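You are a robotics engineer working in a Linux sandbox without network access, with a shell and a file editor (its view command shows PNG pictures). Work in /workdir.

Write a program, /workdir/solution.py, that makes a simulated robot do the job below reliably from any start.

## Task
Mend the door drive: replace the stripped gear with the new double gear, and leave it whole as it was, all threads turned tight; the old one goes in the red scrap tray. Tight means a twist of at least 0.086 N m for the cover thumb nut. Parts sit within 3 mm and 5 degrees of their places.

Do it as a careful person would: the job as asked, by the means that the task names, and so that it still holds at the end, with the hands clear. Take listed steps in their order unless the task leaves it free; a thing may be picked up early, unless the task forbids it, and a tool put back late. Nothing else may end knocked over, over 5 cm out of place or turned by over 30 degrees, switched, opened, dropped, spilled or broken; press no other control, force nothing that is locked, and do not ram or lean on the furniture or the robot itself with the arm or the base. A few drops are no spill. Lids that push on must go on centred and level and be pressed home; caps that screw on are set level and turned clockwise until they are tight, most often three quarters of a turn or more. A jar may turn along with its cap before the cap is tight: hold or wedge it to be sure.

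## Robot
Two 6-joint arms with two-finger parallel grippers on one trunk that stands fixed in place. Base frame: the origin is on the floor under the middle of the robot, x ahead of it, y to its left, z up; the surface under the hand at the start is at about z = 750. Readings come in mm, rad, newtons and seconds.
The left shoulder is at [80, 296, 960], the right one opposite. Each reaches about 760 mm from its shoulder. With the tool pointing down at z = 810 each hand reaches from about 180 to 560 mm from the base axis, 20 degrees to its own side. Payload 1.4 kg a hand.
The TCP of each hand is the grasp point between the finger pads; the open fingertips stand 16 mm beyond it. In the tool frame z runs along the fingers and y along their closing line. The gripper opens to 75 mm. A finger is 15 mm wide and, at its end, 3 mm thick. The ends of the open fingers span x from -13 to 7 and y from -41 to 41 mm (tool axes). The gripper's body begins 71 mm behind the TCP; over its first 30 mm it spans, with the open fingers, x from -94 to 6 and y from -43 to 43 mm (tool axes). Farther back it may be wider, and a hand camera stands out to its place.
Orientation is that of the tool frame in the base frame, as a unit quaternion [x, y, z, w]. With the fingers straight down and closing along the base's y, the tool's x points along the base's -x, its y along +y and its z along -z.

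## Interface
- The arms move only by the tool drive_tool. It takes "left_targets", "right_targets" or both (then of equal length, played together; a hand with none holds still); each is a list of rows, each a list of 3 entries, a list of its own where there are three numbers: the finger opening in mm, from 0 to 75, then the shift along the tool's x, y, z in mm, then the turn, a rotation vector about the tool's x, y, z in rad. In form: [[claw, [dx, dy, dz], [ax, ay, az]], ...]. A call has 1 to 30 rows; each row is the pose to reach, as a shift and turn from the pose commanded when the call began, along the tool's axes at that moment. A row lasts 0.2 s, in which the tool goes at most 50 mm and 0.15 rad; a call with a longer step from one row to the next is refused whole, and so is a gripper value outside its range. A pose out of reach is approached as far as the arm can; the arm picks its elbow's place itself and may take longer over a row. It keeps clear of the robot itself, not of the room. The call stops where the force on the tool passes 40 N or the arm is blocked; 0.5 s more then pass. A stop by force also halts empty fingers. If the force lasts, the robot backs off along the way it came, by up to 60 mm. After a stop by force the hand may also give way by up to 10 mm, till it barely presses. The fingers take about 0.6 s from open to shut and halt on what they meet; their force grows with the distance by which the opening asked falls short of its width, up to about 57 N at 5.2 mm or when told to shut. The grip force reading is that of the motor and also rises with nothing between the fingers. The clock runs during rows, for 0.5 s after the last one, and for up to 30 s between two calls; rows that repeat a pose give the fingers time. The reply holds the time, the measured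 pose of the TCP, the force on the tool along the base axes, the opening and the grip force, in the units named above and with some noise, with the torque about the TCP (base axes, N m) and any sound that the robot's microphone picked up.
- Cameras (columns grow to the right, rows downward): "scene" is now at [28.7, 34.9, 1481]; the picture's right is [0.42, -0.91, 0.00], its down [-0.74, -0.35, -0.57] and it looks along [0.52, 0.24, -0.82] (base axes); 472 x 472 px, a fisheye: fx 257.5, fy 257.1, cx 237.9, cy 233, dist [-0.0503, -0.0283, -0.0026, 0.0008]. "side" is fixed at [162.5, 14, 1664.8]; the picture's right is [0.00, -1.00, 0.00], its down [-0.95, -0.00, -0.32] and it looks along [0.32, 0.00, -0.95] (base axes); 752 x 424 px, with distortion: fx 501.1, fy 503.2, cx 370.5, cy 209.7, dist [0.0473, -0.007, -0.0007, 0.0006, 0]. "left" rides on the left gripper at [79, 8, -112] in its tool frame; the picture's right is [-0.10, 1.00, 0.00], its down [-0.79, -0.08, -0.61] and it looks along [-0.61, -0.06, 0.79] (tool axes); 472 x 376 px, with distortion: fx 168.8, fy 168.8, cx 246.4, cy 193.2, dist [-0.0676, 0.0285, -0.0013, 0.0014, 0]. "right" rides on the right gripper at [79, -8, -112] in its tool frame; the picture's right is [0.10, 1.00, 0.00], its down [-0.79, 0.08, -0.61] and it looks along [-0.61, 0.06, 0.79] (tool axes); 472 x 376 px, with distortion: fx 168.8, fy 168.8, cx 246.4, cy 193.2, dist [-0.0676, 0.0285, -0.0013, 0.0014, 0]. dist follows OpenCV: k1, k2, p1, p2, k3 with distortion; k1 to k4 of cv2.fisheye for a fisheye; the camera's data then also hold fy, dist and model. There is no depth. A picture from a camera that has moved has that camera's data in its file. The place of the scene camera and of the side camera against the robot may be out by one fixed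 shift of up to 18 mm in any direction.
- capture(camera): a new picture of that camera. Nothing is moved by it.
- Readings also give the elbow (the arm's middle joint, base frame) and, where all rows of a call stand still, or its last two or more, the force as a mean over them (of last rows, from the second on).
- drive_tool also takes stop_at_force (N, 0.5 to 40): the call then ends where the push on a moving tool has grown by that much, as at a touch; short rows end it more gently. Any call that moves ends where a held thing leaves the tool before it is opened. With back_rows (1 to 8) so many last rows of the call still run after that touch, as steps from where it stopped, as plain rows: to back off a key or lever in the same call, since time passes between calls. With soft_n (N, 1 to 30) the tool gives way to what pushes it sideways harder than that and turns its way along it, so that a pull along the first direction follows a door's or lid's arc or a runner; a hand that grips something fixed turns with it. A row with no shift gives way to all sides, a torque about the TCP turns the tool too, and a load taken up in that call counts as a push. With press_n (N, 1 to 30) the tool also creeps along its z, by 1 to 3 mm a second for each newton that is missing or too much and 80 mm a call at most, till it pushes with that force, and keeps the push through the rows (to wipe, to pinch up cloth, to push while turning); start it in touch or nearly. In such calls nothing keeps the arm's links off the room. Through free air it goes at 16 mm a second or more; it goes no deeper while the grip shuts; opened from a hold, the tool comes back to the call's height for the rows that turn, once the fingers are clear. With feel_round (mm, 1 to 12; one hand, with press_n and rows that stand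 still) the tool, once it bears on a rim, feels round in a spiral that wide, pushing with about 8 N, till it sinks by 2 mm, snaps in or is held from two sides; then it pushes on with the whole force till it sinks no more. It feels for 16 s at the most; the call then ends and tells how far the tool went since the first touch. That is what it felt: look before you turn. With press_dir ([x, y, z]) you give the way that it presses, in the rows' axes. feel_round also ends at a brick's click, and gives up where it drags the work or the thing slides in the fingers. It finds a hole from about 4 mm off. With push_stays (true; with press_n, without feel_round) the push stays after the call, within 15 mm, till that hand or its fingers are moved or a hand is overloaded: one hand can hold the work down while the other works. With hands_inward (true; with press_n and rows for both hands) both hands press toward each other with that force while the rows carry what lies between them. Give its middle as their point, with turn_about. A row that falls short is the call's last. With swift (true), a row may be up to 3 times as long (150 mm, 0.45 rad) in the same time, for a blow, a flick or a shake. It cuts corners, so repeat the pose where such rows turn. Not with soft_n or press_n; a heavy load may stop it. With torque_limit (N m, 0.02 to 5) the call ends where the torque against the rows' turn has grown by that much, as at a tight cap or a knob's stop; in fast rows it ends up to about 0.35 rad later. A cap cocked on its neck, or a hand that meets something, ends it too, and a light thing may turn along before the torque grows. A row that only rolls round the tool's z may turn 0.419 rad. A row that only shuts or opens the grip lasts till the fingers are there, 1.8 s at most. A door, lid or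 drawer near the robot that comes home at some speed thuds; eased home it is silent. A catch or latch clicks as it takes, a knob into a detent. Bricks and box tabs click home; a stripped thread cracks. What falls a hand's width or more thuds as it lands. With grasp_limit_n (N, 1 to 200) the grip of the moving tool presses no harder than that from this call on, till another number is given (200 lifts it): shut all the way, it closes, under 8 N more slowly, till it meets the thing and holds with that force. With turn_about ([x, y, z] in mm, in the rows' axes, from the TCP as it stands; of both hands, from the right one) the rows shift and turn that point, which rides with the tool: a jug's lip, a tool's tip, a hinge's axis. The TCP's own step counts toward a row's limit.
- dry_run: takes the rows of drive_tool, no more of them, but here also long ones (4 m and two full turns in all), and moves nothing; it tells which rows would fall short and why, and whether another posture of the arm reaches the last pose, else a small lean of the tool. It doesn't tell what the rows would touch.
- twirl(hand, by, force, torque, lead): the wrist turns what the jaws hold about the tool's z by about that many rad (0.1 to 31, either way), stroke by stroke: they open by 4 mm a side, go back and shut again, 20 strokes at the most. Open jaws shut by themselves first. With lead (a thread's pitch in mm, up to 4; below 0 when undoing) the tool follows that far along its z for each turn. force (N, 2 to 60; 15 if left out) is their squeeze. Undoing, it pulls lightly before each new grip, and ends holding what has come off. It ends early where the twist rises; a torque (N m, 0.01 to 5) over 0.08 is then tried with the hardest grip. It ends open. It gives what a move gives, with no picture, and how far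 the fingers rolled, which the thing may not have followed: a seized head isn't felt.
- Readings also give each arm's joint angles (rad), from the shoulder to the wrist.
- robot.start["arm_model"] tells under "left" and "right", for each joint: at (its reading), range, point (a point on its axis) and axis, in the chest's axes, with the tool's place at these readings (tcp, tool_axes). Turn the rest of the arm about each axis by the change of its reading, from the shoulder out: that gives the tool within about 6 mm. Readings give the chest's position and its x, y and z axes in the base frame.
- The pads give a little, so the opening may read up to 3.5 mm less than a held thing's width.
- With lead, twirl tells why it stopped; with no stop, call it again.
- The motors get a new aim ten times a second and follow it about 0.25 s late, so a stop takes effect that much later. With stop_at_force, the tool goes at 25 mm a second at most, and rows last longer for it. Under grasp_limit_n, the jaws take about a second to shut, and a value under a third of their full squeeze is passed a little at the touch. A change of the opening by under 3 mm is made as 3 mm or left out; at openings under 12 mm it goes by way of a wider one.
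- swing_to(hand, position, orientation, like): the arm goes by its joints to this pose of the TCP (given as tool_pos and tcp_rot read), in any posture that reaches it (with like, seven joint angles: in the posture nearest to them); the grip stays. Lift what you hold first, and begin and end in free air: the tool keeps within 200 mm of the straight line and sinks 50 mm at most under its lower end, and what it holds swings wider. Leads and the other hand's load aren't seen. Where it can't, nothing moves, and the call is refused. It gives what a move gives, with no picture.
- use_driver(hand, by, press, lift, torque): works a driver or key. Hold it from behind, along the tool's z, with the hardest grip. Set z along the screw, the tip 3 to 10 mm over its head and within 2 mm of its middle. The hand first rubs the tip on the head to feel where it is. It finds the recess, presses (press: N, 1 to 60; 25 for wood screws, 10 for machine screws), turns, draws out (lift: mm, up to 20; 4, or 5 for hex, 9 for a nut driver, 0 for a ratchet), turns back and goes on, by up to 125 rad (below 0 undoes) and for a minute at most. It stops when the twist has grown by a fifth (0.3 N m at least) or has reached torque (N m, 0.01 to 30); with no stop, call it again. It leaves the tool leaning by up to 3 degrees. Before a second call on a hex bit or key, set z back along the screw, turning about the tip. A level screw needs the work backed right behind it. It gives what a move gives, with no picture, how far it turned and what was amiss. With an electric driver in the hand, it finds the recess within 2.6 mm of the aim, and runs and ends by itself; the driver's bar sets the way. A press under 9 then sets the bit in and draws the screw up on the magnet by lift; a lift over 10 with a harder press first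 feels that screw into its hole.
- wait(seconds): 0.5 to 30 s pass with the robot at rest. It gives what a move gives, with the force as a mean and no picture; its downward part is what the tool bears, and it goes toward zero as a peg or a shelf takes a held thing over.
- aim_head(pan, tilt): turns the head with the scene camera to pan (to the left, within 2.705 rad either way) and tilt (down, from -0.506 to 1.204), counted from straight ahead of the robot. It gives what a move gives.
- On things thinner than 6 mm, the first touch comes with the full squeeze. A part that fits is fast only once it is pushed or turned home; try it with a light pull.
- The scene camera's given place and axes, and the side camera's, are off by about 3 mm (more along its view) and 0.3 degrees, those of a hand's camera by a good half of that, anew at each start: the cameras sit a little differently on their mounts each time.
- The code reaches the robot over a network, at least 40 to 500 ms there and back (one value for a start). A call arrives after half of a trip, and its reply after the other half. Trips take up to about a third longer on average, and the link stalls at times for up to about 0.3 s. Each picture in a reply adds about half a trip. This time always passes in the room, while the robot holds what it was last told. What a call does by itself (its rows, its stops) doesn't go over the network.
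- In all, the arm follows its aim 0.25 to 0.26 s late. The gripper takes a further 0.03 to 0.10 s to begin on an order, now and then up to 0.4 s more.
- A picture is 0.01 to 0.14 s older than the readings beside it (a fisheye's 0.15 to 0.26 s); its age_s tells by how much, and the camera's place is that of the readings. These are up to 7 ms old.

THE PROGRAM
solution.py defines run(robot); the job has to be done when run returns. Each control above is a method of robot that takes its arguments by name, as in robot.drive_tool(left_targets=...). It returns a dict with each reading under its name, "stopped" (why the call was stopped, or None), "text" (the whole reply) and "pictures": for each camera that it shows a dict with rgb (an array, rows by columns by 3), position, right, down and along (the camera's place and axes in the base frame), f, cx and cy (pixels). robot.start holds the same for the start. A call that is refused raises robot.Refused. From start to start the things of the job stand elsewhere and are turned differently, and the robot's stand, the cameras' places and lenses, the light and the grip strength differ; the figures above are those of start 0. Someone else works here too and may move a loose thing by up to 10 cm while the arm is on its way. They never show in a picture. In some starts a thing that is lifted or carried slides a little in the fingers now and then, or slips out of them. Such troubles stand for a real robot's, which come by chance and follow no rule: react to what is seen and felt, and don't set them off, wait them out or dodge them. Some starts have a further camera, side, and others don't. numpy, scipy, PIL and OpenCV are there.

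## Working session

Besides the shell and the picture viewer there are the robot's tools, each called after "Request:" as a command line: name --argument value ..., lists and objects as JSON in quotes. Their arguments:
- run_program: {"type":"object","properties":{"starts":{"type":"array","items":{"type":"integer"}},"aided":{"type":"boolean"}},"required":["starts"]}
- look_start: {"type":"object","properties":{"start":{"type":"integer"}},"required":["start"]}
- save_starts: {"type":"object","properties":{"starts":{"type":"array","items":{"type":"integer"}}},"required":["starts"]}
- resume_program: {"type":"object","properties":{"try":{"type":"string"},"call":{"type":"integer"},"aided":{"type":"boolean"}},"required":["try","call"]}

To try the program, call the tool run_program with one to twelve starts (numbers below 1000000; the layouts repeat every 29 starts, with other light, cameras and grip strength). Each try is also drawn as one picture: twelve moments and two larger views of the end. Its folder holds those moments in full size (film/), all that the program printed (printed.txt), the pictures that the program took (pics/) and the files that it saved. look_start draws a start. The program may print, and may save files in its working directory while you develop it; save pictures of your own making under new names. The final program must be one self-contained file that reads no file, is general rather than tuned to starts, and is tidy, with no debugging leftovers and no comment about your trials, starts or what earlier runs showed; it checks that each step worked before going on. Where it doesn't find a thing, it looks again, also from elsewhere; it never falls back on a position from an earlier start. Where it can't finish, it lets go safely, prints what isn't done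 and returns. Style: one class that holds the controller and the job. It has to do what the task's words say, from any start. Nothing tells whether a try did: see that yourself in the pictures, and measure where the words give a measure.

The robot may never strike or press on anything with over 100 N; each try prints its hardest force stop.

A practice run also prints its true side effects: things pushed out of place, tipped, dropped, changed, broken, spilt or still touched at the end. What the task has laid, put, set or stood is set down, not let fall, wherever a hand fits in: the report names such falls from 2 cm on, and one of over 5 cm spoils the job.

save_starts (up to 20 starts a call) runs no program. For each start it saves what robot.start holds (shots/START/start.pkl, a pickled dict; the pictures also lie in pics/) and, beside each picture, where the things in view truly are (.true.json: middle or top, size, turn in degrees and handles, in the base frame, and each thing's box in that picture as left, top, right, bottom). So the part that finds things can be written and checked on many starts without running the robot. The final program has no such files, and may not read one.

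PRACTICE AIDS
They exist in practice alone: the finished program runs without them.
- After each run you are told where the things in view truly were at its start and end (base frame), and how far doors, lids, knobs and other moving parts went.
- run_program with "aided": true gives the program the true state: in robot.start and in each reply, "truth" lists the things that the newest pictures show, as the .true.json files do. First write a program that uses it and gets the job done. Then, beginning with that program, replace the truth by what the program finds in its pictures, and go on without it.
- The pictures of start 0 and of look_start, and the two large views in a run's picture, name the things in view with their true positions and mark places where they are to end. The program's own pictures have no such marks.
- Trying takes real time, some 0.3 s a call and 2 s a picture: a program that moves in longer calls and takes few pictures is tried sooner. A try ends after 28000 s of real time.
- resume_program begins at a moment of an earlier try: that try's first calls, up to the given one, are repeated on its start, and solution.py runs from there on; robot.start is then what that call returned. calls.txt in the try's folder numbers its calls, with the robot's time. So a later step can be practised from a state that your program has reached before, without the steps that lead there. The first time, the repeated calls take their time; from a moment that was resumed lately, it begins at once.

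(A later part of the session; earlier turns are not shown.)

```bash
cd /workdir && sed -n 1,480p dev/job.py
```

```text
"""Mends the door drive: nut, cover and gears off, the new double gear in, all back on, the old gear into the tray.

The arms are soft and their readings are off by degrees, so every hand picture is fitted to the outlines of
the board and the drive. That gives the hand's true pose. All poses are in the board's frame: the origin is on
its top, x runs along it and y away from the robot. Lengths are in mm, angles in rad.
"""
from types import SimpleNamespace

import cv2
import numpy as np
from scipy.spatial.transform import Rotation

UP = np.array([0.0, 0.0, 1.0])
BOARD_TOP = 758.0
JOINTS = [0, 1, 3, 4, 5, 6]
JOINT_FRICTION = np.array([0.005, 0.015, 0.010, 0.008, 0.005, 0.006])
BEND_RANGE = np.array([1.0, 0.7, 0.7, 0.7, 0.7, 2.5])
LEANS = np.radians([12, 19, 26, 33, 40, 6, 0])
MOST_LEAN = 0.39
STUD_TOP = 76.0
THREAD_PITCH, THREAD_LENGTH = 0.8, 4.5
TWIST = 0.1
# Where parts are laid aside if there is room, from the drive's middle.
NUT_PLACE, GEAR_PLACE, COVER_PLACE, HAND_OVER_PLACE = (-140, -10), (-135, 50), (10, -105), (-125, -90)


def block(x, y, low, high):
    return np.array([[i * x, j * y, z] for i in (-1, 1) for j in (-1, 1) for z in (low, high)], float)


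def drum(radius, low, high):
    return np.array([[radius * np.cos(a), radius * np.sin(a), z]
                     for a in np.arange(24) * np.pi / 12 for z in (low, high)])


# A thing's shape is a list of convex solids; where pictures show less of the first one, `faces` holds that.
# A part also has: its seat on the drive, its height when it rests on the tip of its shaft, how far it sinks at
# least once it is on the shaft, where on it the fingers go, how wide it is there, and the opening and the squeeze.
DOUBLE_GEAR = dict(shape=[drum(21.2, 0, 5), drum(7.5, 5, 12), drum(6, 12, 25)], faces=[drum(21.5, 1.8, 5)], radius=21,
                   seat=(-25, 0, 36), perch=62.0, sink=3.5, grip=20, width=11.7, claw=32, squeeze=57)
THINGS = {
    "board": dict(shape=[block(300, 128, -0.01, 0)], colour="green"),
    "drive": dict(shape=[block(85.8, 42, 0, 8.7), block(68, 27, 8, 32), block(63.5, 22.5, 32, 35.3)]),
    "works": dict(shape=[drum(8, 36, 48) - [51, 0, 0], drum(2, 36, 62) - [25, 0, 0], drum(3, 36, 77),
                         drum(8, 36, 48) + [24, 0, 0], block(10, 10, 8, 32) - [45, 33, 0]], seat=(0, 0, 0)),
    "tray": dict(shape=[block(48, 43, 0, 18)], colour="red"),
    "cover": dict(shape=[block(68, 27, 0, 34)], faces=[block(68, 27, 33.9, 34)], colour="blue",
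                  seat=(0, 0, 33), perch=46.0, sink=4, grip=19, width=54, claw=75, squeeze=26),
    "nut": dict(shape=[drum(8.9, 0, 13)], faces=[drum(8.9, 12.9, 13)], radius=9, shades=("light", "dark"),
                seat=(0, 0, 67), perch=STUD_TOP, sink=2.5, grip=10, width=16.7, claw=38, squeeze=30),
    "output gear": dict(shape=[drum(18.9, 0, 5), drum(6, 5, 18)], faces=[drum(18.9, 3, 5)], radius=19, shades=("dark",),
                        seat=(0, 0, 43), perch=STUD_TOP, sink=3.5, grip=14, width=12, claw=32, squeeze=57),
    "old gear": dict(DOUBLE_GEAR, faces=[drum(21.2, 3, 5)], shades=("tan",)),
    "new gear": dict(DOUBLE_GEAR, shades=("light",)),
}
# The robot's own base and shoulders, from the point under its middle at the board's height.
BODY = [block(160, 400, 0, 105)] + [block(50, 50, 105, 280) + [80, y, 0] for y in (-296, 296)]


class Trouble(Exception):
    """A step can't be done."""


class Dropped(Trouble):
    """A part has left the fingers."""


class OutOfReach(Trouble):
    """A hand can't get at a part."""


# ---------------------------------------------------------------- geometry

def turn(vector):
    return cv2.Rodrigues(np.asarray(vector, float))[0]


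def turn_of(matrix):
    return Rotation.from_matrix(matrix).as_rotvec()


def spin(yaw):
    return turn([0, 0, yaw])


def yaw_of(matrix):
    return np.arctan2(matrix[1, 0], matrix[0, 0])


def wrap(angle, period=2 * np.pi):
    return (angle + period / 2) % period - period / 2


def hand_axes(heading, lean):
    """Tool axes with the camera looking along `heading` and the fingers leaning that way."""
    return spin(heading) @ turn([0, -lean, 0]) @ np.diag([-1.0, 1.0, -1.0])


def heading_of(tool):
    return np.arctan2(-tool[0, 1], tool[1, 1])


def make_thing(name):
    thing = SimpleNamespace(name=name, p=None, R=np.eye(3), faces=THINGS[name]["shape"], colour="plain", radius=0,
                            mounted=False, rise=0.0)
    vars(thing).update(THINGS[name])
    thing.girth = cv2.arcLength(cv2.convexHull(thing.shape[0][:, :2].astype(np.float32)), True)
    return thing


def placed(thing, solids=None):
    return [solid @ thing.R.T + thing.p for solid in solids or thing.shape]


def lattice(xs, ys, zs):
    return np.stack(np.meshgrid(xs, ys, zs), -1).reshape(-1, 3).astype(float)


def finger_points(opening, side):
    """Points on one finger, in the tool's frame."""
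    z = np.array([17, 5, -8, -20, -44, -68])
    back, thick = np.interp(-z, [-17, 68], [-13, -70]), np.interp(-z, [-17, 20, 68], [4, 16, 30])
    return np.concatenate([lattice([b, b / 2, 8], side * (opening / 2 + np.array([0, t])), [h])
                           for h, b, t in zip(z, back, thick)])


def hand_points(opening):
    """Points on the fingers, the gripper's body and its camera, in the tool's frame."""
    return np.concatenate([finger_points(opening, -1), finger_points(opening, 1),
                           lattice(np.linspace(-94, 20, 6), np.linspace(-44, 44, 5), [-71]),
                           lattice([55, 79, 103], [-30, 0, 30], [-90, -125])])


def gap(points, thing):
    """How far the points stay from the boxes round a thing's solids."""
    local = (points - thing.p) @ thing.R
    return min(np.linalg.norm(np.maximum(0, np.maximum(s.min(0) - local, local - s.max(0))), axis=-1).min()
               for s in thing.shape)


# ---------------------------------------------------------------- kinematics

def forward(arm, q):
    """Tool position, tool axes and Jacobian at the joint angles q."""
    R, t, points, axes = np.eye(3), np.zeros(3), [], []
    for point, axis, angle in zip(arm.points, arm.axes, q - arm.zero):
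        points.append(R @ point + t)
        axes.append(R @ axis)
        Q = turn(axis * angle)
        t, R = t + R @ (point - Q @ point), R @ Q
    p = R @ arm.tcp + t
    return p, R @ arm.tool, np.hstack([np.cross(axes, p - np.array(points)), axes]).T


def inverse(arm, p, R, q, limits=(-9, 9)):
    """Joint angles near q that give the pose, and by how much they miss it. At a limit the tool's lean gives."""
    weight = np.array([1, 1, 1, 80, 80, 80.0])
    q = np.clip(q, *limits)
    for _ in range(30):
        at, axes, J = forward(arm, q)
        miss, J = np.r_[p - at, turn_of(R @ axes.T)] * weight, J * weight[:, None]
        free = np.ones(6, bool)
        for _ in range(3):
            step = np.linalg.solve((J * free).T @ (J * free) + 2 * np.eye(6), (J * free).T @ miss)
            free &= ~((q <= limits[0]) & (step < 0) | (q >= limits[1]) & (step > 0))
        if np.abs(step).max() < 1e-5:
            break
        q = np.clip(q + step * min(1, 0.3 / np.abs(step).max()), *limits)
    return q, np.abs(miss).max()


def likeness(postures, others):
    return np.exp(-0.5 * (((postures[..., None, :] - others) / BEND_RANGE) ** 2).sum(-1))


def bend(arm, q):
    """How far the true joint angles lie from the readings q, by the pictures so far."""
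    return (arm.bend_mean + likeness(q, arm.postures) @ arm.bend_weights
            + arm.bend_rest * np.exp(-0.5 * (((q - arm.bend_at) / BEND_RANGE / 0.25) ** 2).sum()))


def learn_bend(arm, offset, lasting):
    """Take in an offset seen at the present posture; one that isn't lasting counts until the next one."""
    if lasting:
        arm.postures, arm.offsets = np.vstack([arm.postures, arm.q]), np.vstack([arm.offsets, offset])
        arm.bend_mean = arm.offsets.mean(0)
        arm.bend_weights = np.linalg.solve(likeness(arm.postures, arm.postures) + 0.02 * np.eye(len(arm.postures)),
                                           arm.offsets - arm.bend_mean)
    arm.bend_at = arm.q
    arm.bend_rest = arm.bend_rest + offset - bend(arm, arm.q)


def true_pose(arm, q):
    return forward(arm, q + bend(arm, q))[:2]


def solve(arm, p, R, q, margin=0.0):
    """Joint readings near q at which the tool truly has the pose, and by how much they miss it."""
    for _ in range(2):
        offset = bend(arm, q)
        q, miss = inverse(arm, p, R, q + offset, arm.limits + offset + [[margin], [-margin]])
        q = q - offset
    return q, miss


def radial(arm, p):
    """The heading that points from the arm's shoulder to p."""
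    return np.arctan2(*(p - arm.points[0])[1::-1])


def posture(arm, p, R, margin=0.0):
    """As `solve`, for a pose anywhere."""
    q = inverse(arm, p, hand_axes(radial(arm, p), LEANS[1]), arm.zero, arm.limits)[0]
    return solve(arm, p, R, q, margin)


def off_body(arm, q):
    """How far the hand stays from the robot's own body at the readings q."""
    p, R, _ = forward(arm, q)
    return gap(hand_points(75) @ R.T + p, arm.body)


def reaches(arm, p, R):
    q, miss = posture(arm, p, R, 0.04)
    return miss < 0.3 and off_body(arm, q) > 8


# ---------------------------------------------------------------- pictures

def balanced(rgb):
    """The picture with its colour cast taken out, by the board's green."""
    r, g, b = np.moveaxis(cv2.blur(rgb, (5, 5))[::2, ::2] + 1, -1, 0)
    board = (g > 1.2 * r) & (g < 1.8 * r) & (g > 1.08 * b) & (g > 80) & (g < 235)
    if board.sum() < 200:
        return rgb
    return rgb * np.float32([np.median((g / r)[board]) / 1.5, 1, np.median((g / b)[board]) / 1.25]).clip(0.9, 1.1)


def make_view(picture):
    """A picture with its camera and, for each colour, a map of where it is and one whose edges are sharp."""
    rgb = balanced(picture["rgb"].astype(np.float32))
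    soft = cv2.GaussianBlur(rgb, (0, 0), 0.8) + 6
    log, (r, g, b) = np.log(soft), np.moveaxis(soft, -1, 0)
    gr, gb = log[..., 1] - log[..., 0], log[..., 1] - log[..., 2]
    green = (np.minimum(g - r, 2.2 * (g - b)) / np.minimum(g, 120) / 0.16 - 0.6).clip(0, 1)
    light = np.minimum((g / cv2.dilate(g, np.ones((9, 9))) - 0.45) / 0.3, (0.75 - gr) / 0.15).clip(0, 1)
    blue = np.minimum((gr - gb - 0.25) / 0.2, (0.02 - gb) / 0.1).clip(0, 1)
    red = np.minimum((-gr - 0.35) / 0.2, (0.55 - gb) / 0.2).clip(0, 1)
    axes = np.array([picture["right"], picture["down"], picture["along"]]).T
    return SimpleNamespace(
        rgb=rgb, log=log, green=(green * light, rgb[..., 1] / 2), plain=(1 - green, rgb @ np.float32([0.62, -1, 0.38])),
        blue=(blue, rgb[..., 2] - rgb[..., 1]), red=(red, rgb[..., 0] - rgb[..., 1]), free=np.ones(g.shape, np.uint8),
        p=np.array(picture["position"], float), R=Rotation.from_matrix(axes).as_matrix(),
        f=np.array([picture["f"], picture.get("fy", picture["f"])]), c=np.array([picture["cx"], picture["cy"]]),
        dist=np.array(picture.get("dist", np.zeros(5)), float), fisheye=picture.get("model") == "fisheye")


def project(view, points):
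    X, k = (np.asarray(points, float) - view.p) @ view.R, view.dist
    if view.fisheye:
        r = np.hypot(X[..., 0], X[..., 1]) + 1e-9
        a = np.arctan2(r, X[..., 2])
        gain = a * (1 + k[0] * a ** 2 + k[1] * a ** 4 + k[2] * a ** 6 + k[3] * a ** 8) / r
        u, unseen = X[..., :2] * gain[..., None], a > 1.1
    else:
        z = np.maximum(X[..., 2], 1e-3)
        x, y = X[..., 0] / z, X[..., 1] / z
        r2 = x * x + y * y
        gain = 1 + r2 * (k[0] + r2 * (k[1] + r2 * k[4]))
        u = np.stack([x * gain + 2 * k[2] * x * y + k[3] * (r2 + 2 * x * x),
                      y * gain + k[2] * (r2 + 2 * y * y) + 2 * k[3] * x * y], -1)
        unseen = r2 > 4
    return np.where(unseen[..., None], 20.0, u) * view.f + view.c


def sample(image, pixels):
    grid = pixels.reshape(len(pixels), -1, 2).astype(np.float32)
    values = cv2.remap(image, grid[..., 0], grid[..., 1], cv2.INTER_CUBIC, borderMode=cv2.BORDER_REPLICATE)
    return values.reshape(pixels.shape[:-1] + image.shape[2:])


def in_sight(view, pixels):
    h, w = view.free.shape
    i = np.clip(pixels.round().astype(int), 0, [w - 1, h - 1])
    return (pixels > 3).all(-1) & (pixels < [w - 4, h - 4]).all(-1) & (view.free[i[..., 1], i[..., 0]] > 0)


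def mask_out(view, points):
    pixels = project(view, points)
    pixels = pixels[np.abs(pixels).max(1) < 2000]
    if len(pixels) > 2:
        cv2.fillConvexPoly(view.free, cv2.convexHull(pixels.round().astype(np.int32)), 0)


def plan(view, colour, xs, ys, z):
    """A colour's map as if seen from straight above at height z: the points, the map and what is in sight."""
    points = lattice(xs, ys, [z]).reshape(len(ys), len(xs), 3)
    pixels = project(view, points)
    seen = in_sight(view, pixels)
    return points, sample(getattr(view, colour)[0], pixels).clip(0, 1) * seen, seen


def shadow(eye, points):
    """Where the points appear on the plane z = 0, as seen from `eye`."""
    return eye[:2] + (points[..., :2] - eye[:2]) * eye[2] / np.maximum(eye[2] - points[..., 2:], 1)


def hull(eye, solid):
    """The corners of a convex solid that make up its outline, anticlockwise."""
    return solid[cv2.convexHull(shadow(eye, solid).astype(np.float32), returnPoints=False)[:, 0]]


def clearance(eye, points, solid):
    """How far outside the solid's outline the points appear."""
    corners = shadow(eye, hull(eye, solid))
    sides = np.roll(corners, -1, 0) - corners
    normals = sides[:, ::-1] * [1, -1] / (np.linalg.norm(sides, axis=1, keepdims=True) + 1e-9)
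    return (shadow(eye, points) @ normals.T - (corners * normals).sum(1)).max(-1)


def outline(view, thing, others, step, faces=False):
    """Points and tangents along a thing's outline, where it is in sight and no other thing is in line with it."""
    solids, parts = placed(thing, thing.faces if faces else thing.shape), []
    rivals = [(solid, 1) for solid in solids + placed(thing)[len(solids):]]
    rivals += [(solid, 3) for other in others for solid in placed(other)]
    for solid in solids:
        corners = hull(view.p, solid)
        corners = np.vstack([corners, corners[:1]])
        run = np.r_[0, np.cumsum(np.linalg.norm(np.diff(shadow(view.p, corners), axis=0), axis=1))]
        at = np.arange(step / 2, run[-1], step)
        a, b = (np.column_stack([np.interp(at + s, run, column) for column in corners.T]) for s in (-0.2, 0.2))
        keep = in_sight(view, project(view, a))
        for rival, margin in rivals:
            if rival is not solid:
                keep &= clearance(view.p, a, rival) > margin
        parts.append(np.stack([(a + b) / 2, b - a], 1)[keep])
    return np.concatenate(parts)


def edge_frames(view, edges):
    u = project(view, edges[:, 0])
    t = project(view, edges[:, 0] + edges[:, 1]) - u
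    t /= np.linalg.norm(t, axis=1, keepdims=True) + 1e-9
    return u, t, t[:, ::-1] * [-1, 1]


def find_edges(view, edges, colour, reach):
    """Where the colour falls off across the model's edges: their points, and the pixels and normals found."""
    if not len(edges):
        return np.zeros((0, 3)), np.zeros((0, 2)), np.zeros((0, 2))
    inside, sharp = getattr(view, colour)
    u, t, n = edge_frames(view, edges)
    s = np.arange(-reach - 1.5, reach + 1.51, 0.5)
    profiles = [sample(image, u[:, None] + s[:, None] * n[:, None]) for image in (inside, sharp)]
    fall, drop = (profile[:, :-6] - profile[:, 6:] for profile in profiles)
    fall, s = fall * (drop > 3), s[3:-3]
    best = np.argmax(fall * (1 - 0.3 * np.abs(s) / reach), 1)
    e, s = u + s[best, None] * n, np.arange(-2.5, 2.51, 0.5)
    for _ in range(3):
        line = e[:, None] + s[:, None] * n[:, None]
        profile = sum(sample(sharp, line + k * t[:, None]) for k in (-1, 0, 1)) / 3
        slope = np.maximum(-np.diff(profile), 0) ** 2 + 1e-9
        e = e + (slope @ (s[1:] - 0.25) / slope.sum(1))[:, None] * n
    found = (fall[np.arange(len(u)), best] > 0.45) & (profile[:, :2].mean(1) - profile[:, -2:].mean(1) > 5)
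    found &= in_sight(view, e)
    return edges[found, 0], e[found], n[found]


def fit(residual, x, steps, stiffness, scale):
    """Robust Gauss-Newton fit from x, drawn towards zero; gives the solution and its residuals."""
    stiffness = np.diag(stiffness)
    for _ in range(4):
        r = residual(x)
        J = np.array([(residual(x + d) - r) / d.sum() for d in np.diag(steps)]).T
        w = 1 / (1 + (r / scale) ** 2)
        x = x - np.linalg.solve(J.T @ (J * w[:, None]) + stiffness, J.T @ (w * r) + stiffness @ x)
    return x, residual(x)


def fit_thing(view, thing, others, firmness=0.1, least=25):
    """Shift and turn a thing until its outline lies on the picture's edges; gives the share of it that does.

    From near by, the outline's size also tells the height; `firmness` draws that towards the height it had.
    A shorter stretch of outline in sight than `least` lowers the share.
    """
    p, R, x = thing.p, thing.R, np.zeros(4)
    near, step = np.linalg.norm(view.p - p) < 230, 1.5 if thing.radius else 4
    for reach, scale in ((8, 3), (4, 1.5), (2, 0.8), (2, 0.6)):
        edges = outline(view, thing, others, step, near or thing.radius)
        if thing.colour == "plain":
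            edges = edges[clearance(view.p, edges[:, 0], THINGS["board"]["shape"][0]) < -3]
        points, e, n = find_edges(view, edges, thing.colour, reach)
        if len(points) < 8:
            return 0
        local = (points - thing.p) @ thing.R

        def residual(x):
            thing.p, thing.R = p + x[:3], spin(x[3]) @ R
            return ((project(view, local @ thing.R.T + thing.p) - e) * n).sum(1)

        stiffness = [1e-3, 1e-3, firmness if near and reach < 8 else 1e6, 1e9 if thing.radius else 1]
        x, r = fit(residual, x, [1e-2, 1e-2, 1e-2, 1e-4], stiffness, scale)
    good = n[np.abs(r) < 1.2]
    sought = max(len(edges), max(least, 0.45 * thing.girth) / step)
    return len(good) / sought if np.linalg.eigvalsh(good.T @ good)[0] > 1.5 else 0


def shade(view, thing):
    """How a round thing looks beside the board: tan, light or dark."""
    top, colours = thing.faces[0][:, 2].max(), []
    for radius in (0.7 * thing.radius, thing.radius + 6):
        pixels = project(view, drum(radius, top, top) + thing.p)
        pixels = pixels[in_sight(view, pixels)]
        if not len(pixels):
            return None
        colours.append(np.median(sample(view.log, pixels), 0))
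    red, green, blue = colours[0] - colours[1]
    return "tan" if red - blue > 0.4 else "light" if green > -0.1 else "dark"


def round_guesses(view, thing, others):
    """Places on the board where a patch of a round thing's size lies."""
    step, top = 2.0, thing.faces[0][:, 2].max()
    points, plain, seen = plan(view, "plain", np.arange(-330, 331, step), np.arange(-160, 161, step), top)
    seen &= clearance(view.p, points, THINGS["board"]["shape"][0]) < -3
    for solid in (solid for other in others for solid in placed(other)):
        seen &= clearance(view.p, points, solid) > 2
    reach = np.arange(-40, 41, step)
    away = np.hypot(*np.meshgrid(reach, reach))
    zones = away < 0.8 * thing.radius, (away > thing.radius + 3) & (away < thing.radius + 11)

    def mean(image, zone):
        count = cv2.filter2D(seen.astype(float), -1, zone.astype(float))
        return cv2.filter2D(image * seen.astype(float), -1, zone.astype(float)) / np.maximum(count, 0.4 * zone.sum())

    score = (mean(plain, zones[0]) + mean(1 - plain, zones[1]) - 1) * (np.abs(points[..., :2]) < [296, 124]).all(-1)
    for _ in range(8):
        best = np.unravel_index(score.argmax(), score.shape)
        if score[best] < 0.35:
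            break
        yield points[best] * [1, 1, 0], thing.R
        score[np.linalg.norm(points - points[best], axis=-1) < 2 * thing.radius] = 0


def box_guesses(view, thing, base):
    """The place and turn of the largest patch of a thing's colour over the board."""
    z = base + 0.7 * thing.shape[0][:, 2].max()
    points, colour, _ = plan(view, thing.colour, np.arange(-310, 311, 2), np.arange(-140, 131, 2), z)
    patches = cv2.morphologyEx((colour > 0.5).astype(np.uint8), cv2.MORPH_OPEN, np.ones((5, 5), np.uint8))
    count, labels, stats, _ = cv2.connectedComponentsWithStats(patches)
    for label in 1 + np.argsort(-stats[1:, cv2.CC_STAT_AREA])[:2]:
        (x, y), (a, b), angle = cv2.minAreaRect(points[labels == label, :2].astype(np.float32))
        yaw = wrap(np.radians(angle) + (a < b) * np.pi / 2, np.pi)
        for turned in (yaw, wrap(yaw + np.pi / 2, np.pi)):
            yield np.array([x, y, base]), spin(turned)


def find_board(view):
    """The place and turn of the light green oblong ahead of the robot, and the share of it that is seen."""
    step, best = 6.0, (-1, None, None)
    points, green, _ = plan(view, "green", np.arange(-100, 1100, step), np.arange(-700, 700, step), 0)
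    light = sample(view.log[..., 0] + view.log[..., 1], project(view, points))
    if (green > 0.8).sum() < 500:
        return best
    green = green * ((light - np.median(light[green > 0.8]) + 1.3) / 0.6).clip(0, 1)
    grid = np.stack(np.meshgrid(*[np.arange(-360, 361, step)] * 2), -1)
    for yaw in np.radians(np.arange(-180, 0, 1.5)):
        outside = (np.abs(grid @ spin(yaw)[:2, :2]) - [300, 128]).max(-1)
        kernel = np.select([outside < 0, outside < 40], [1.0, -1.0], 0)
        score = cv2.filter2D(green, -1, kernel, borderType=cv2.BORDER_CONSTANT) / kernel.clip(0).sum()
        if score.max() > best[0]:
            best = score.max(), points[np.unravel_index(score.argmax(), score.shape)], spin(yaw)
    return best


def landmarks(view, things):
    """The outlines of the board and of the drive, each with the colour inside it."""
    for name, step in (("board", 8), ("drive", 3.5)):
        others = [thing for thing in things if thing.name not in (name, "board")]
        thing = next(thing for thing in things if thing.name == name)
```

```bash
cd /workdir && sed -n 480,930p dev/job.py
```

```text
        thing = next(thing for thing in things if thing.name == name)
        yield thing, outline(view, thing, others, step)


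def rough_turn(view, things):
    """The turn of the view that brings the landmarks about onto their outlines."""
    sides = []
    for thing, edges in landmarks(view, things):
        outward = np.cross(edges[:, 1], UP)
        outward *= np.linalg.norm(edges[:, :1] - view.p, axis=-1) / (np.linalg.norm(outward, axis=1)[:, None] + 1e-9)
        pairs = np.stack([edges[:, 0] - 0.03 * outward, edges[:, 0] + 0.03 * outward], 1)
        sides.append((pairs, cv2.GaussianBlur(getattr(view, thing.colour)[0], (0, 0), 2)))

    def score(vector):
        turned, total = SimpleNamespace(**dict(vars(view), R=turn(vector) @ view.R)), 0
        for pairs, inside in sides:
            u = project(turned, pairs)
            i = u[in_sight(view, u).all(1)].round().astype(int)
            total += (inside[i[:, 0, 1], i[:, 0, 0]] - inside[i[:, 1, 1], i[:, 1, 0]]).sum()
        return total

    steps = np.arange(-0.18, 0.19, 0.03)
    return max(lattice(steps, steps, steps[2:-2:2]) @ view.R.T, key=score)


def fit_view(view, things, doubt, drive_play, first_turn=(0, 0, 0)):
    """Fit the view's pose, and the drive's on the board, to the landmarks.

    Gives the shares of all landmarks and of the drive's that agree.
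    """
    drive = next(thing for thing in things if thing.name == "drive")
    p, R, centre, axes, x = view.p, view.R, drive.p, drive.R, np.r_[0.0, 0, 0, first_turn, 0, 0, 0]
    stiffness = np.r_[np.repeat([0.04, 2500], 3) / doubt ** 2, np.array([0.5, 0.5, 5e3]) / drive_play ** 2]
    view.R = turn(first_turn) @ R
    for reach, scale in ((12, 4), (7, 2), (4, 1), (2, 0.4), (2, 0.3)):
        marks = list(landmarks(view, things))
        found = [find_edges(view, edges, thing.colour, reach) for thing, edges in marks]
        if sum(len(points) for points, _, _ in found) < 25:
            return 0, 0
        (fixed, _, _), (points, _, _) = found
        e, n = (np.concatenate([part[i] for part in found]) for i in (1, 2))
        local = (points - drive.p) @ drive.R

        def residual(x):
            view.p, view.R = p + x[:3], turn(x[3:6]) @ R
            drive.p, drive.R = centre + [x[6], x[7], 0], spin(x[8]) @ axes
            return ((project(view, np.vstack([fixed, local @ drive.R.T + drive.p])) - e) * n).sum(1)

        x, r = fit(residual, x, [1e-2] * 3 + [1e-4] * 3 + [1e-2, 1e-2, 1e-4], stiffness, scale)
    good = np.abs(r) < 0.7
    sought = [len(edges) for _, edges in marks]
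    return good.sum() / sum(sought), good[len(fixed):].sum() / sought[1] if sought[1] > 15 else 1


def find_thing(view, thing, others, anywhere=True, firmness=0.1):
    """Find a loose thing on the board, first where it is thought to be; it stays there if it isn't found."""
    before = thing.p, thing.R

    def guesses():
        if before[0] is not None:
            yield before
        if anywhere:
            yield from round_guesses(view, thing, others) if thing.radius else box_guesses(view, thing, 0)

    for thing.p, thing.R in guesses():
        if (fit_thing(view, thing, others if thing.radius else [], firmness, 55 if anywhere else 25) > 0.65
                and (np.abs(thing.p) < [300, 128, 14]).all() and all(gap(thing.p, other) > 5 for other in others)
                and (not thing.radius or shade(view, thing) in thing.shades)):
            return True
    thing.p, thing.R = before
    return False


# ---------------------------------------------------------------- the robot and its job

class Mender:
    def __init__(self, robot):
        self.robot = robot
        self.origin, self.frame = BOARD_TOP * UP, np.eye(3)
        self.things = {name: make_thing(name) for name in THINGS}
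        self.board, self.drive, self.tray = (self.things[name] for name in ("board", "drive", "tray"))
        self.cover, self.nut, self.output_gear, self.old_gear, self.new_gear = (
            self.things[name] for name in ("cover", "nut", "output gear", "old gear", "new gear"))
        self.body = SimpleNamespace(name="robot", shape=BODY, p=np.zeros(3), R=np.eye(3))
        self.left, self.right = self.make_arm("left", 1), self.make_arm("right", -1)
        self.head, self.turns = None, 0.0
        self.take_readings(robot.start)
        for arm in (self.left, self.right):
            arm.aim = arm.q

    def make_arm(self, hand, side):
        start = self.robot.start
        model, camera = start["arm_model"][hand], make_view(start["pictures"][hand])
        chest, origin = np.array(start["chest axes"]).T, start["chest position"] - self.origin
        axes = np.array(model["axis"])[JOINTS] @ chest.T
        tool = Rotation.from_quat(start[hand + "_tcp_rot"]).as_matrix()
        zero, limits = np.array(model["at"])[JOINTS], np.array(model["range"])[JOINTS].T + [[0.04], [-0.04]]
        limits[0, 2] = 0.35
        arm = SimpleNamespace(
            name=hand, zero=zero, limits=limits, points=np.array(model["point"])[JOINTS] @ chest.T + origin,
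            axes=axes / np.linalg.norm(axes, axis=1, keepdims=True), tcp=chest @ model["tcp"] + origin,
            tool=Rotation.from_matrix(chest @ np.array(model["tool_axes"]).T).as_matrix(),
            eye=tool.T @ (camera.p - start[hand + "_tool_pos"]), eye_axes=tool.T @ camera.R,
            postures=np.zeros((0, 6)), offsets=np.zeros((0, 6)), bend_weights=np.zeros((0, 6)),
            bend_mean=np.zeros(6), bend_rest=np.zeros(6), bend_at=zero,
            body=self.body, grasp=np.array([-2, 0, 10.0]), claw=75.0, held=None)
        arm.park = posture(arm, np.array([230, 370 * side, 215.0]), hand_axes(0, LEANS[0]))[0]
        return arm

    def move_frame(self, p, R):
        """From here on, poses are in the frame that lies at (p, R) in the present one."""
        self.origin, self.frame = self.origin + self.frame @ p, self.frame @ R
        self.body.p, self.body.R = (self.body.p - p) @ R, R.T @ self.body.R
        for arm in (self.left, self.right):
            arm.points, arm.tcp, arm.axes, arm.tool = (arm.points - p) @ R, (arm.tcp - p) @ R, arm.axes @ R, R.T @ arm.tool

    # ------------------------------------------------------------ where things are

    def known(self, *but):
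        return [thing for thing in self.things.values() if thing.p is not None and not any(thing is b for b in but)]

    def seat(self, thing):
        return self.drive.p + self.drive.R @ thing.seat

    def carry_along(self):
        """Keep what is on the drive with the drive, and what is held with the hand."""
        for thing in self.things.values():
            if thing.mounted:
                thing.p, thing.R = self.seat(thing) + thing.rise * UP, self.drive.R
        for arm in (self.left, self.right):
            if arm.held:
                p, R = self.pose(arm)
                arm.held.p, arm.held.R = p + R @ arm.hold[0], R @ arm.hold[1]

    def room(self, p, R, opening, load=None, but=(), floor=-99):
        """How far a hand at (p, R), with the points of its load, stays from the things, the leaflet and a floor."""
        points = hand_points(opening) if load is None else np.vstack([hand_points(opening), load])
        points = points @ R.T + p
        behind = 0.8 * (140 + 0.7 * points[:, 2] - points[:, 1]).min()
        return min([behind, points[:, 2].min() - floor] + [gap(points, thing) for thing in self.known(*but)])

    # ------------------------------------------------------------ moving

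    def take_readings(self, reply):
        for arm in (self.left, self.right):
            p = (reply[arm.name + "_tool_pos"] - self.origin) @ self.frame
            R = self.frame.T @ Rotation.from_quat(reply[arm.name + "_tcp_rot"]).as_matrix()
            arm.q = inverse(arm, p, R, np.array(reply[arm.name + "_joint angles"])[JOINTS])[0]
            arm.opening = reply[arm.name + "_opening"]
            arm.support = reply[arm.name + "_contact_force"][2]
            arm.twist = -R[:, 2] @ self.frame.T @ reply[arm.name + "_ft_torque"]
        self.carry_along()

    def pose(self, arm):
        return true_pose(arm, arm.q)

    def send(self, arm, aims, **options):
        """Play joint aims as rows; gives why that was stopped, or None."""
        rows, last = [], arm.aim
        for aim in aims:
            (a, A, _), (b, B, _) = forward(arm, last), forward(arm, aim)
            count = int(max(np.linalg.norm(b - a) / 42, np.linalg.norm(turn_of(B @ A.T)) / 0.146)) + 1
            rows, last = rows + list(np.linspace(last, aim, count + 1)[1:]), aim
        for first in range(0, len(rows), 30):
            p0, R0, _ = forward(arm, arm.aim)
            targets = [[float(arm.claw), (R0.T @ (p - p0)).tolist(), turn_of(R0.T @ R).tolist()]
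                       for p, R, _ in (forward(arm, row) for row in rows[first:first + 30])]
            reply = self.robot.drive_tool(**{arm.name + "_targets": targets}, **options)
            self.take_readings(reply)
            arm.aim = arm.q if reply["stopped"] else rows[first:first + 30][-1]
            if "out of reach" in reply["text"]:
                arm.aim = arm.q + np.clip(arm.aim - arm.q, -JOINT_FRICTION, JOINT_FRICTION)
            if arm.held and (arm.opening < 0.5 * arm.held.width or "left the tool" in reply["text"]):
                self.lose(arm)
            if reply["stopped"]:
                return reply["stopped"]
        return None

    def lose(self, arm):
        """The held thing has left the fingers: from over its shaft it has gone down that, else it is anywhere."""
        thing = arm.held
        thing.mounted = np.linalg.norm((thing.p - self.seat(thing))[:2]) < 7
        thing.p = None
        self.let_go(arm, thing.claw)
        raise Dropped(f"the {thing.name} slipped out of the fingers")

    def follow(self, arm, postures, **options):
        """Take the joints through the postures, each aimed ahead by as much as its friction holds it back."""
        q, lead, aims = arm.q, arm.aim - arm.q, []
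        for goal in postures:
            lead = np.clip(lead + (goal - q) * JOINT_FRICTION / 0.001, -JOINT_FRICTION, JOINT_FRICTION)
            q = goal
            aims.append(goal + lead)
        return self.send(arm, aims + aims[-1:], **options)

    def path(self, arm, q, poses):
        postures = []
        for p, R in poses:
            q = solve(arm, p, R, q)[0]
            postures.append(q)
        return postures

    def line(self, arm, q, p, R, step):
        """Postures from q along a straight way to (p, R), slowing towards its end."""
        a, A = true_pose(arm, q)
        swing = turn_of(R @ A.T)
        count = int(1.4 * max(np.linalg.norm(p - a) / step, np.linalg.norm(swing) / 0.1)) + 1
        shares = np.sin(np.linspace(0, np.pi / 2, count + 1)[1:])
        return self.path(arm, q, [(a + s * (p - a), turn(s * swing) @ A) for s in shares])

    def move(self, arm, p, R, step=7.0):
        return self.follow(arm, self.line(arm, arm.q, p, R, step))

    def rise(self, arm, by):
        p, R = self.pose(arm)
        return self.move(arm, p + by * UP, R, 8.0)

    def travel(self, arm, p, R):
        """Go to a pose by the lowest way that keeps clear of everything."""
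        start, axes = self.pose(arm)
        load = None
        if arm.held:
            corners = np.concatenate(arm.held.shape)
            load = lattice(*(np.linspace(a, b, int((b - a) / 20) + 2) for a, b in zip(corners.min(0), corners.max(0))))
            load = load @ arm.hold[1].T + arm.hold[0]
        goal, floor = posture(arm, p, R)[0], 28 * (np.linalg.norm((p - start)[:2]) > 40)
        for height in np.arange(min(start[2], p[2]), 230, 8):
            up = self.line(arm, arm.q, np.r_[start[:2], height], axes, 15) if height > start[2] + 2 else []
            a = up[-1] if up else arm.q
            b = solve(arm, np.r_[p[:2], max(height, p[2])], R, goal)[0]
            count = int(max(np.linalg.norm(p - start) / 25, np.abs(b - a).max() / 0.1)) + 2
            across = [a + (b - a) * s for s in (1 - np.cos(np.linspace(0, np.pi, count + 1))) / 2]
            if all(self.room(*true_pose(arm, q), max(arm.claw, arm.opening), load, [arm.held], floor) > 14
                   and off_body(arm, q) > 8 for q in across):
                break
        down = self.line(arm, b, p, R, 15) if height > p[2] + 2 else []
        stopped = self.follow(arm, up + across[1:] + down)
        if stopped:
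            raise Trouble(f"the {arm.name} arm was stopped on its way: {stopped}")

    def park(self, arm):
        self.travel(arm, *true_pose(arm, arm.park))

    def squeeze(self, arm, force):
        arm.claw = 0
        self.send(arm, [arm.aim] * 3, grasp_limit_n=force)

    def let_go(self, arm, claw):
        arm.held, arm.claw = None, claw
        for _ in range(3):
            self.follow(arm, [arm.q])
            if arm.opening > claw - 5:
                break

    # ------------------------------------------------------------ looking

    def snap(self, arm):
        """A hand picture, placed where the readings put it, with the gripper masked out."""
        view = make_view(self.robot.capture(camera=arm.name)["pictures"][arm.name])
        p, R = self.pose(arm)
        view.p, view.R = p + R @ arm.eye, R @ arm.eye_axes
        finger = np.array([[-14, -2, 19], [9, -2, 19], [-14, 6, 19], [9, 6, 19], [9, -2, -20], [9, 18, -20],
                           [9, -3, -68], [9, 33, -68], [-70, -3, -68]]) + [0, arm.opening / 2, 0]
        for side in (-1, 1):
            mask_out(view, p + (finger * [1, side, 1]) @ R.T)
        view.free[int(project(view, p + R @ [6, 0, -60])[1]):] = 0
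        return view

    def place_view(self, arm, view):
        """Fit a hand picture to the landmarks, from where the readings put it or else from a wide search."""
        start, things = (view.p, view.R, self.drive.p, self.drive.R), self.known() + [self.body]
        for doubt, play, enough in [(1, 0.4, 0.62), (3, 3, 0.45)] if len(arm.postures) else [(25, 8, 0.45)]:
            first_turn = rough_turn(view, things) if doubt > 1 else np.zeros(3)
            view.share, view.drive_share = fit_view(view, things, doubt, play, first_turn)
            if view.share > enough and view.drive_share > 0.3:
                return True
            view.p, view.R, self.drive.p, self.drive.R = start
        return False

    def look(self, arm, in_touch=False):
        """A hand picture; if it can be placed, it corrects what is known of the hand's pose and the drive's."""
        view = self.snap(arm)
        view.placed = self.place_view(arm, view)
        if view.placed:
            R = view.R @ arm.eye_axes.T
            p = view.p - R @ arm.eye
            if not len(self.left.postures) + len(self.right.postures):
                self.move_frame(self.pose(arm)[0] - p, np.eye(3))
            learn_bend(arm, inverse(arm, p, R, arm.q + bend(arm, arm.q))[0] - arm.q, not in_touch)
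            self.carry_along()
        return view

    def spot(self, view, thing, anywhere=True, firmness=0.1):
        return find_thing(view, thing, self.known(thing, self.board) + [self.body], anywhere, firmness)

    def head_view(self):
        view = make_view(self.robot.capture(camera="scene")["pictures"]["scene"])
        view.p, view.R = self.head or (view.p - self.origin, view.R)
        return view

    def find_work(self):
        """With both arms out of the way, find the board, and on it the drive, the tray and the new gear."""
        for arm in (self.right, self.left):
            self.follow(arm, self.line(arm, arm.q, *true_pose(arm, arm.park), 40))
        for pan, tilt in ((0.1, 1.0), (0.5, 0.9), (-0.4, 0.9)):
            self.robot.aim_head(pan=pan, tilt=tilt)
            view = self.head_view()
            share, p, R = find_board(view)
            if share < 0.4:
                continue
            view.p, view.R = (view.p - p) @ R, R.T @ view.R
            for self.cover.p, self.cover.R in box_guesses(view, self.cover, self.cover.seat[2]):
                if fit_thing(view, self.cover, []) > 0.55:
                    self.move_frame(p, R)
                    self.board.p, self.drive.p, self.drive.R = np.zeros(3), self.cover.p * [1, 1, 0], self.cover.R
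                    for thing in (self.things["works"], self.old_gear, self.output_gear, self.cover, self.nut):
                        thing.mounted = True
                    self.carry_along()
                    fit_view(view, self.known(), 2, 8)
                    self.carry_along()
                    self.head = view.p, view.R
                    self.spot(view, self.tray)
                    self.spot(view, self.new_gear)
                    return
        raise Trouble("the door drive was not found")

    def overlook(self, arm, place, height=135):
        """Take a hand picture from well above a place; None if that is out of reach."""
        point = np.r_[place[:2], height]
        ahead = radial(arm, point)
        for lean in LEANS:
            R = hand_axes(np.clip(0, ahead - 1.2, ahead + 1.2) if 0.2 < lean < 0.4 else ahead, lean)
            if reaches(arm, point - R @ arm.grasp, R):
                self.travel(arm, point - R @ arm.grasp, R)
                return self.look(arm)
        return None

    def search(self, arm, thing):
        """Look for a loose thing with the head camera and then from above all parts of the board."""
        self.park(arm)
        if self.spot(self.head_view(), thing):
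            view = self.overlook(arm, thing.p, 100)
            if not view or self.spot(view, thing):
                return
        for place in [(x, y) for x in (-100, -200, 20, 140) for y in (50, -50)]:
            view = self.overlook(arm, place, 100)
            if view and self.spot(view, thing):
                return
        thing.p = None
        raise Trouble(f"the {thing.name} was not found")

    def take_stock(self):
        """See with the head camera whether a loose thing has been moved."""
        view = self.head_view()
        for thing in (self.tray, self.cover, self.new_gear, self.old_gear, self.output_gear, self.nut):
            if thing.mounted or thing is self.left.held or thing is self.right.held:
                continue
            if (thing.p is None or not thing.radius
                    or sample(view.plain[0], project(view, drum(4, 5, 10) + thing.p * [1, 1, 0])).mean() < 0.15):
                self.spot(view, thing)

    # ------------------------------------------------------------ taking and setting down

    def grip_pose(self, arm, thing, R, above=0.0):
        return thing.p + (thing.grip + above) * UP - R @ arm.grasp, R

    def carry_pose(self, arm, p, yaw):
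        """The tool's pose that has the held thing upright at p."""
        R = spin(yaw) @ arm.hold[1].T
        return p - R @ arm.hold[0], R

    def hidden(self, arm, thing, R):
        """Whether the robot's own base hides a thing from the hand that comes to grip it."""
        eye = self.grip_pose(arm, thing, R)[0] + R @ arm.eye
        return clearance(eye, np.concatenate(placed(thing)), placed(self.body)[0]).min() < 5

    def choose_grip(self, arm, thing, least_lean=0.0, blind=False):
        """Tool axes for a grip that is in reach and in sight and has room, with little lean; None if there is none."""
        ahead = radial(arm, thing.p)
        headings = [yaw_of(thing.R)]
        if thing.radius and not thing.mounted:
            wish = np.clip(yaw_of(self.drive.R), ahead - 1.4, ahead + 1.4) if arm is self.left else ahead
            headings = [wish] + sorted(ahead + np.arange(-1.6, 1.7, 0.2), key=lambda heading: abs(heading - wish))
        but = [thing] + ([other for other in self.known() if other.mounted] + [self.drive]) * thing.mounted
        for lean in sorted(LEANS, key=lambda lean: lean < least_lean):
            for heading in headings:
                p, R = self.grip_pose(arm, thing, hand_axes(heading, lean))
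                if (self.room(p, R, thing.claw, but=but + [self.board]) > 5 and (blind or not self.hidden(arm, thing, R))
                        and reaches(arm, p, R) and reaches(arm, p + 30 * UP, R)):
                    return R
        return None

    def close_in(self, arm, thing, R):
        """Bring the open fingers round a thing in stages, with a look at each; False if it isn't there."""
        top = max(STUD_TOP * thing.mounted, np.concatenate(placed(thing))[:, 2].max())
        first, hidden = top + 22 - thing.p[2] - thing.grip, self.hidden(arm, thing, R)
        arm.claw = thing.claw
        self.travel(arm, *self.grip_pose(arm, thing, R, first))
        for stage, above in enumerate((11, 0, 0, 0)):
            before = thing.p
            if thing.mounted or hidden:
                seen = self.look(arm).placed or stage > 0 or hidden
            elif stage:
                seen = self.spot(self.snap(arm), thing, anywhere=False) or stage > 1
            else:
                seen = self.spot(self.look(arm), thing)
                thing.p = thing.p if seen else None
            if not seen or np.linalg.norm((thing.p - before)[:2]) > 20:
                if stage:
                    self.rise(arm, first)
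                return False
            if not thing.radius:
                R = spin(wrap(yaw_of(thing.R) - heading_of(R), np.pi)) @ R
            p = self.grip_pose(arm, thing, R, above)[0]
            if not above and np.linalg.norm(p - self.pose(arm)[0]) < 2.8:
                break
            self.move(arm, p, R, 6.0)
        return True

    def centre_line(self, arm, thing):
        """A gripped part is on its shaft: learn from that where, in the pictures, the fingers' middle lies."""
        p, R = self.pose(arm)
        if abs(wrap(heading_of(R) - yaw_of(self.drive.R))) < 0.5 or thing is self.nut:
            shaft = np.r_[self.seat(thing)[:2], thing.p[2] + thing.grip]
            arm.grasp[1] += 0.5 * (R[:, 1] @ (shaft - p) - arm.grasp[1])

    def grasp(self, arm, thing):
        """Shut the fingers on a thing and measure how they hold it; False if they don't."""
        self.squeeze(arm, thing.squeeze)
        if abs(arm.opening - thing.width) > 2.5:
            self.let_go(arm, thing.claw)
            return False

        def between_fingers():
            thing.p = thing.p - R[:, 1] * [1, 1, 0] * (R[:, 1] @ (thing.p + thing.grip * UP - p - R @ arm.grasp))

        if thing.mounted and self.look(arm, in_touch=True).placed:
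            self.centre_line(arm, thing)
        p, R = self.pose(arm)
        if not thing.mounted:
            between_fingers()
            thing.R = spin(heading_of(R))
            self.spot(self.snap(arm), thing, anywhere=False, firmness=0.3)
            between_fingers()
        axes = turn(np.cross(UP, -R[2, 1] * R[:, 1])) @ spin(heading_of(R))
        arm.held, arm.hold, thing.mounted = thing, (R.T @ (thing.p - p), R.T @ axes), False
        return True

    def pick(self, arm, thing, least_lean=0.0, blind=False):
        """Grip a thing where it lies; one that is on the drive is also drawn off its shaft."""
        misses = 0
```

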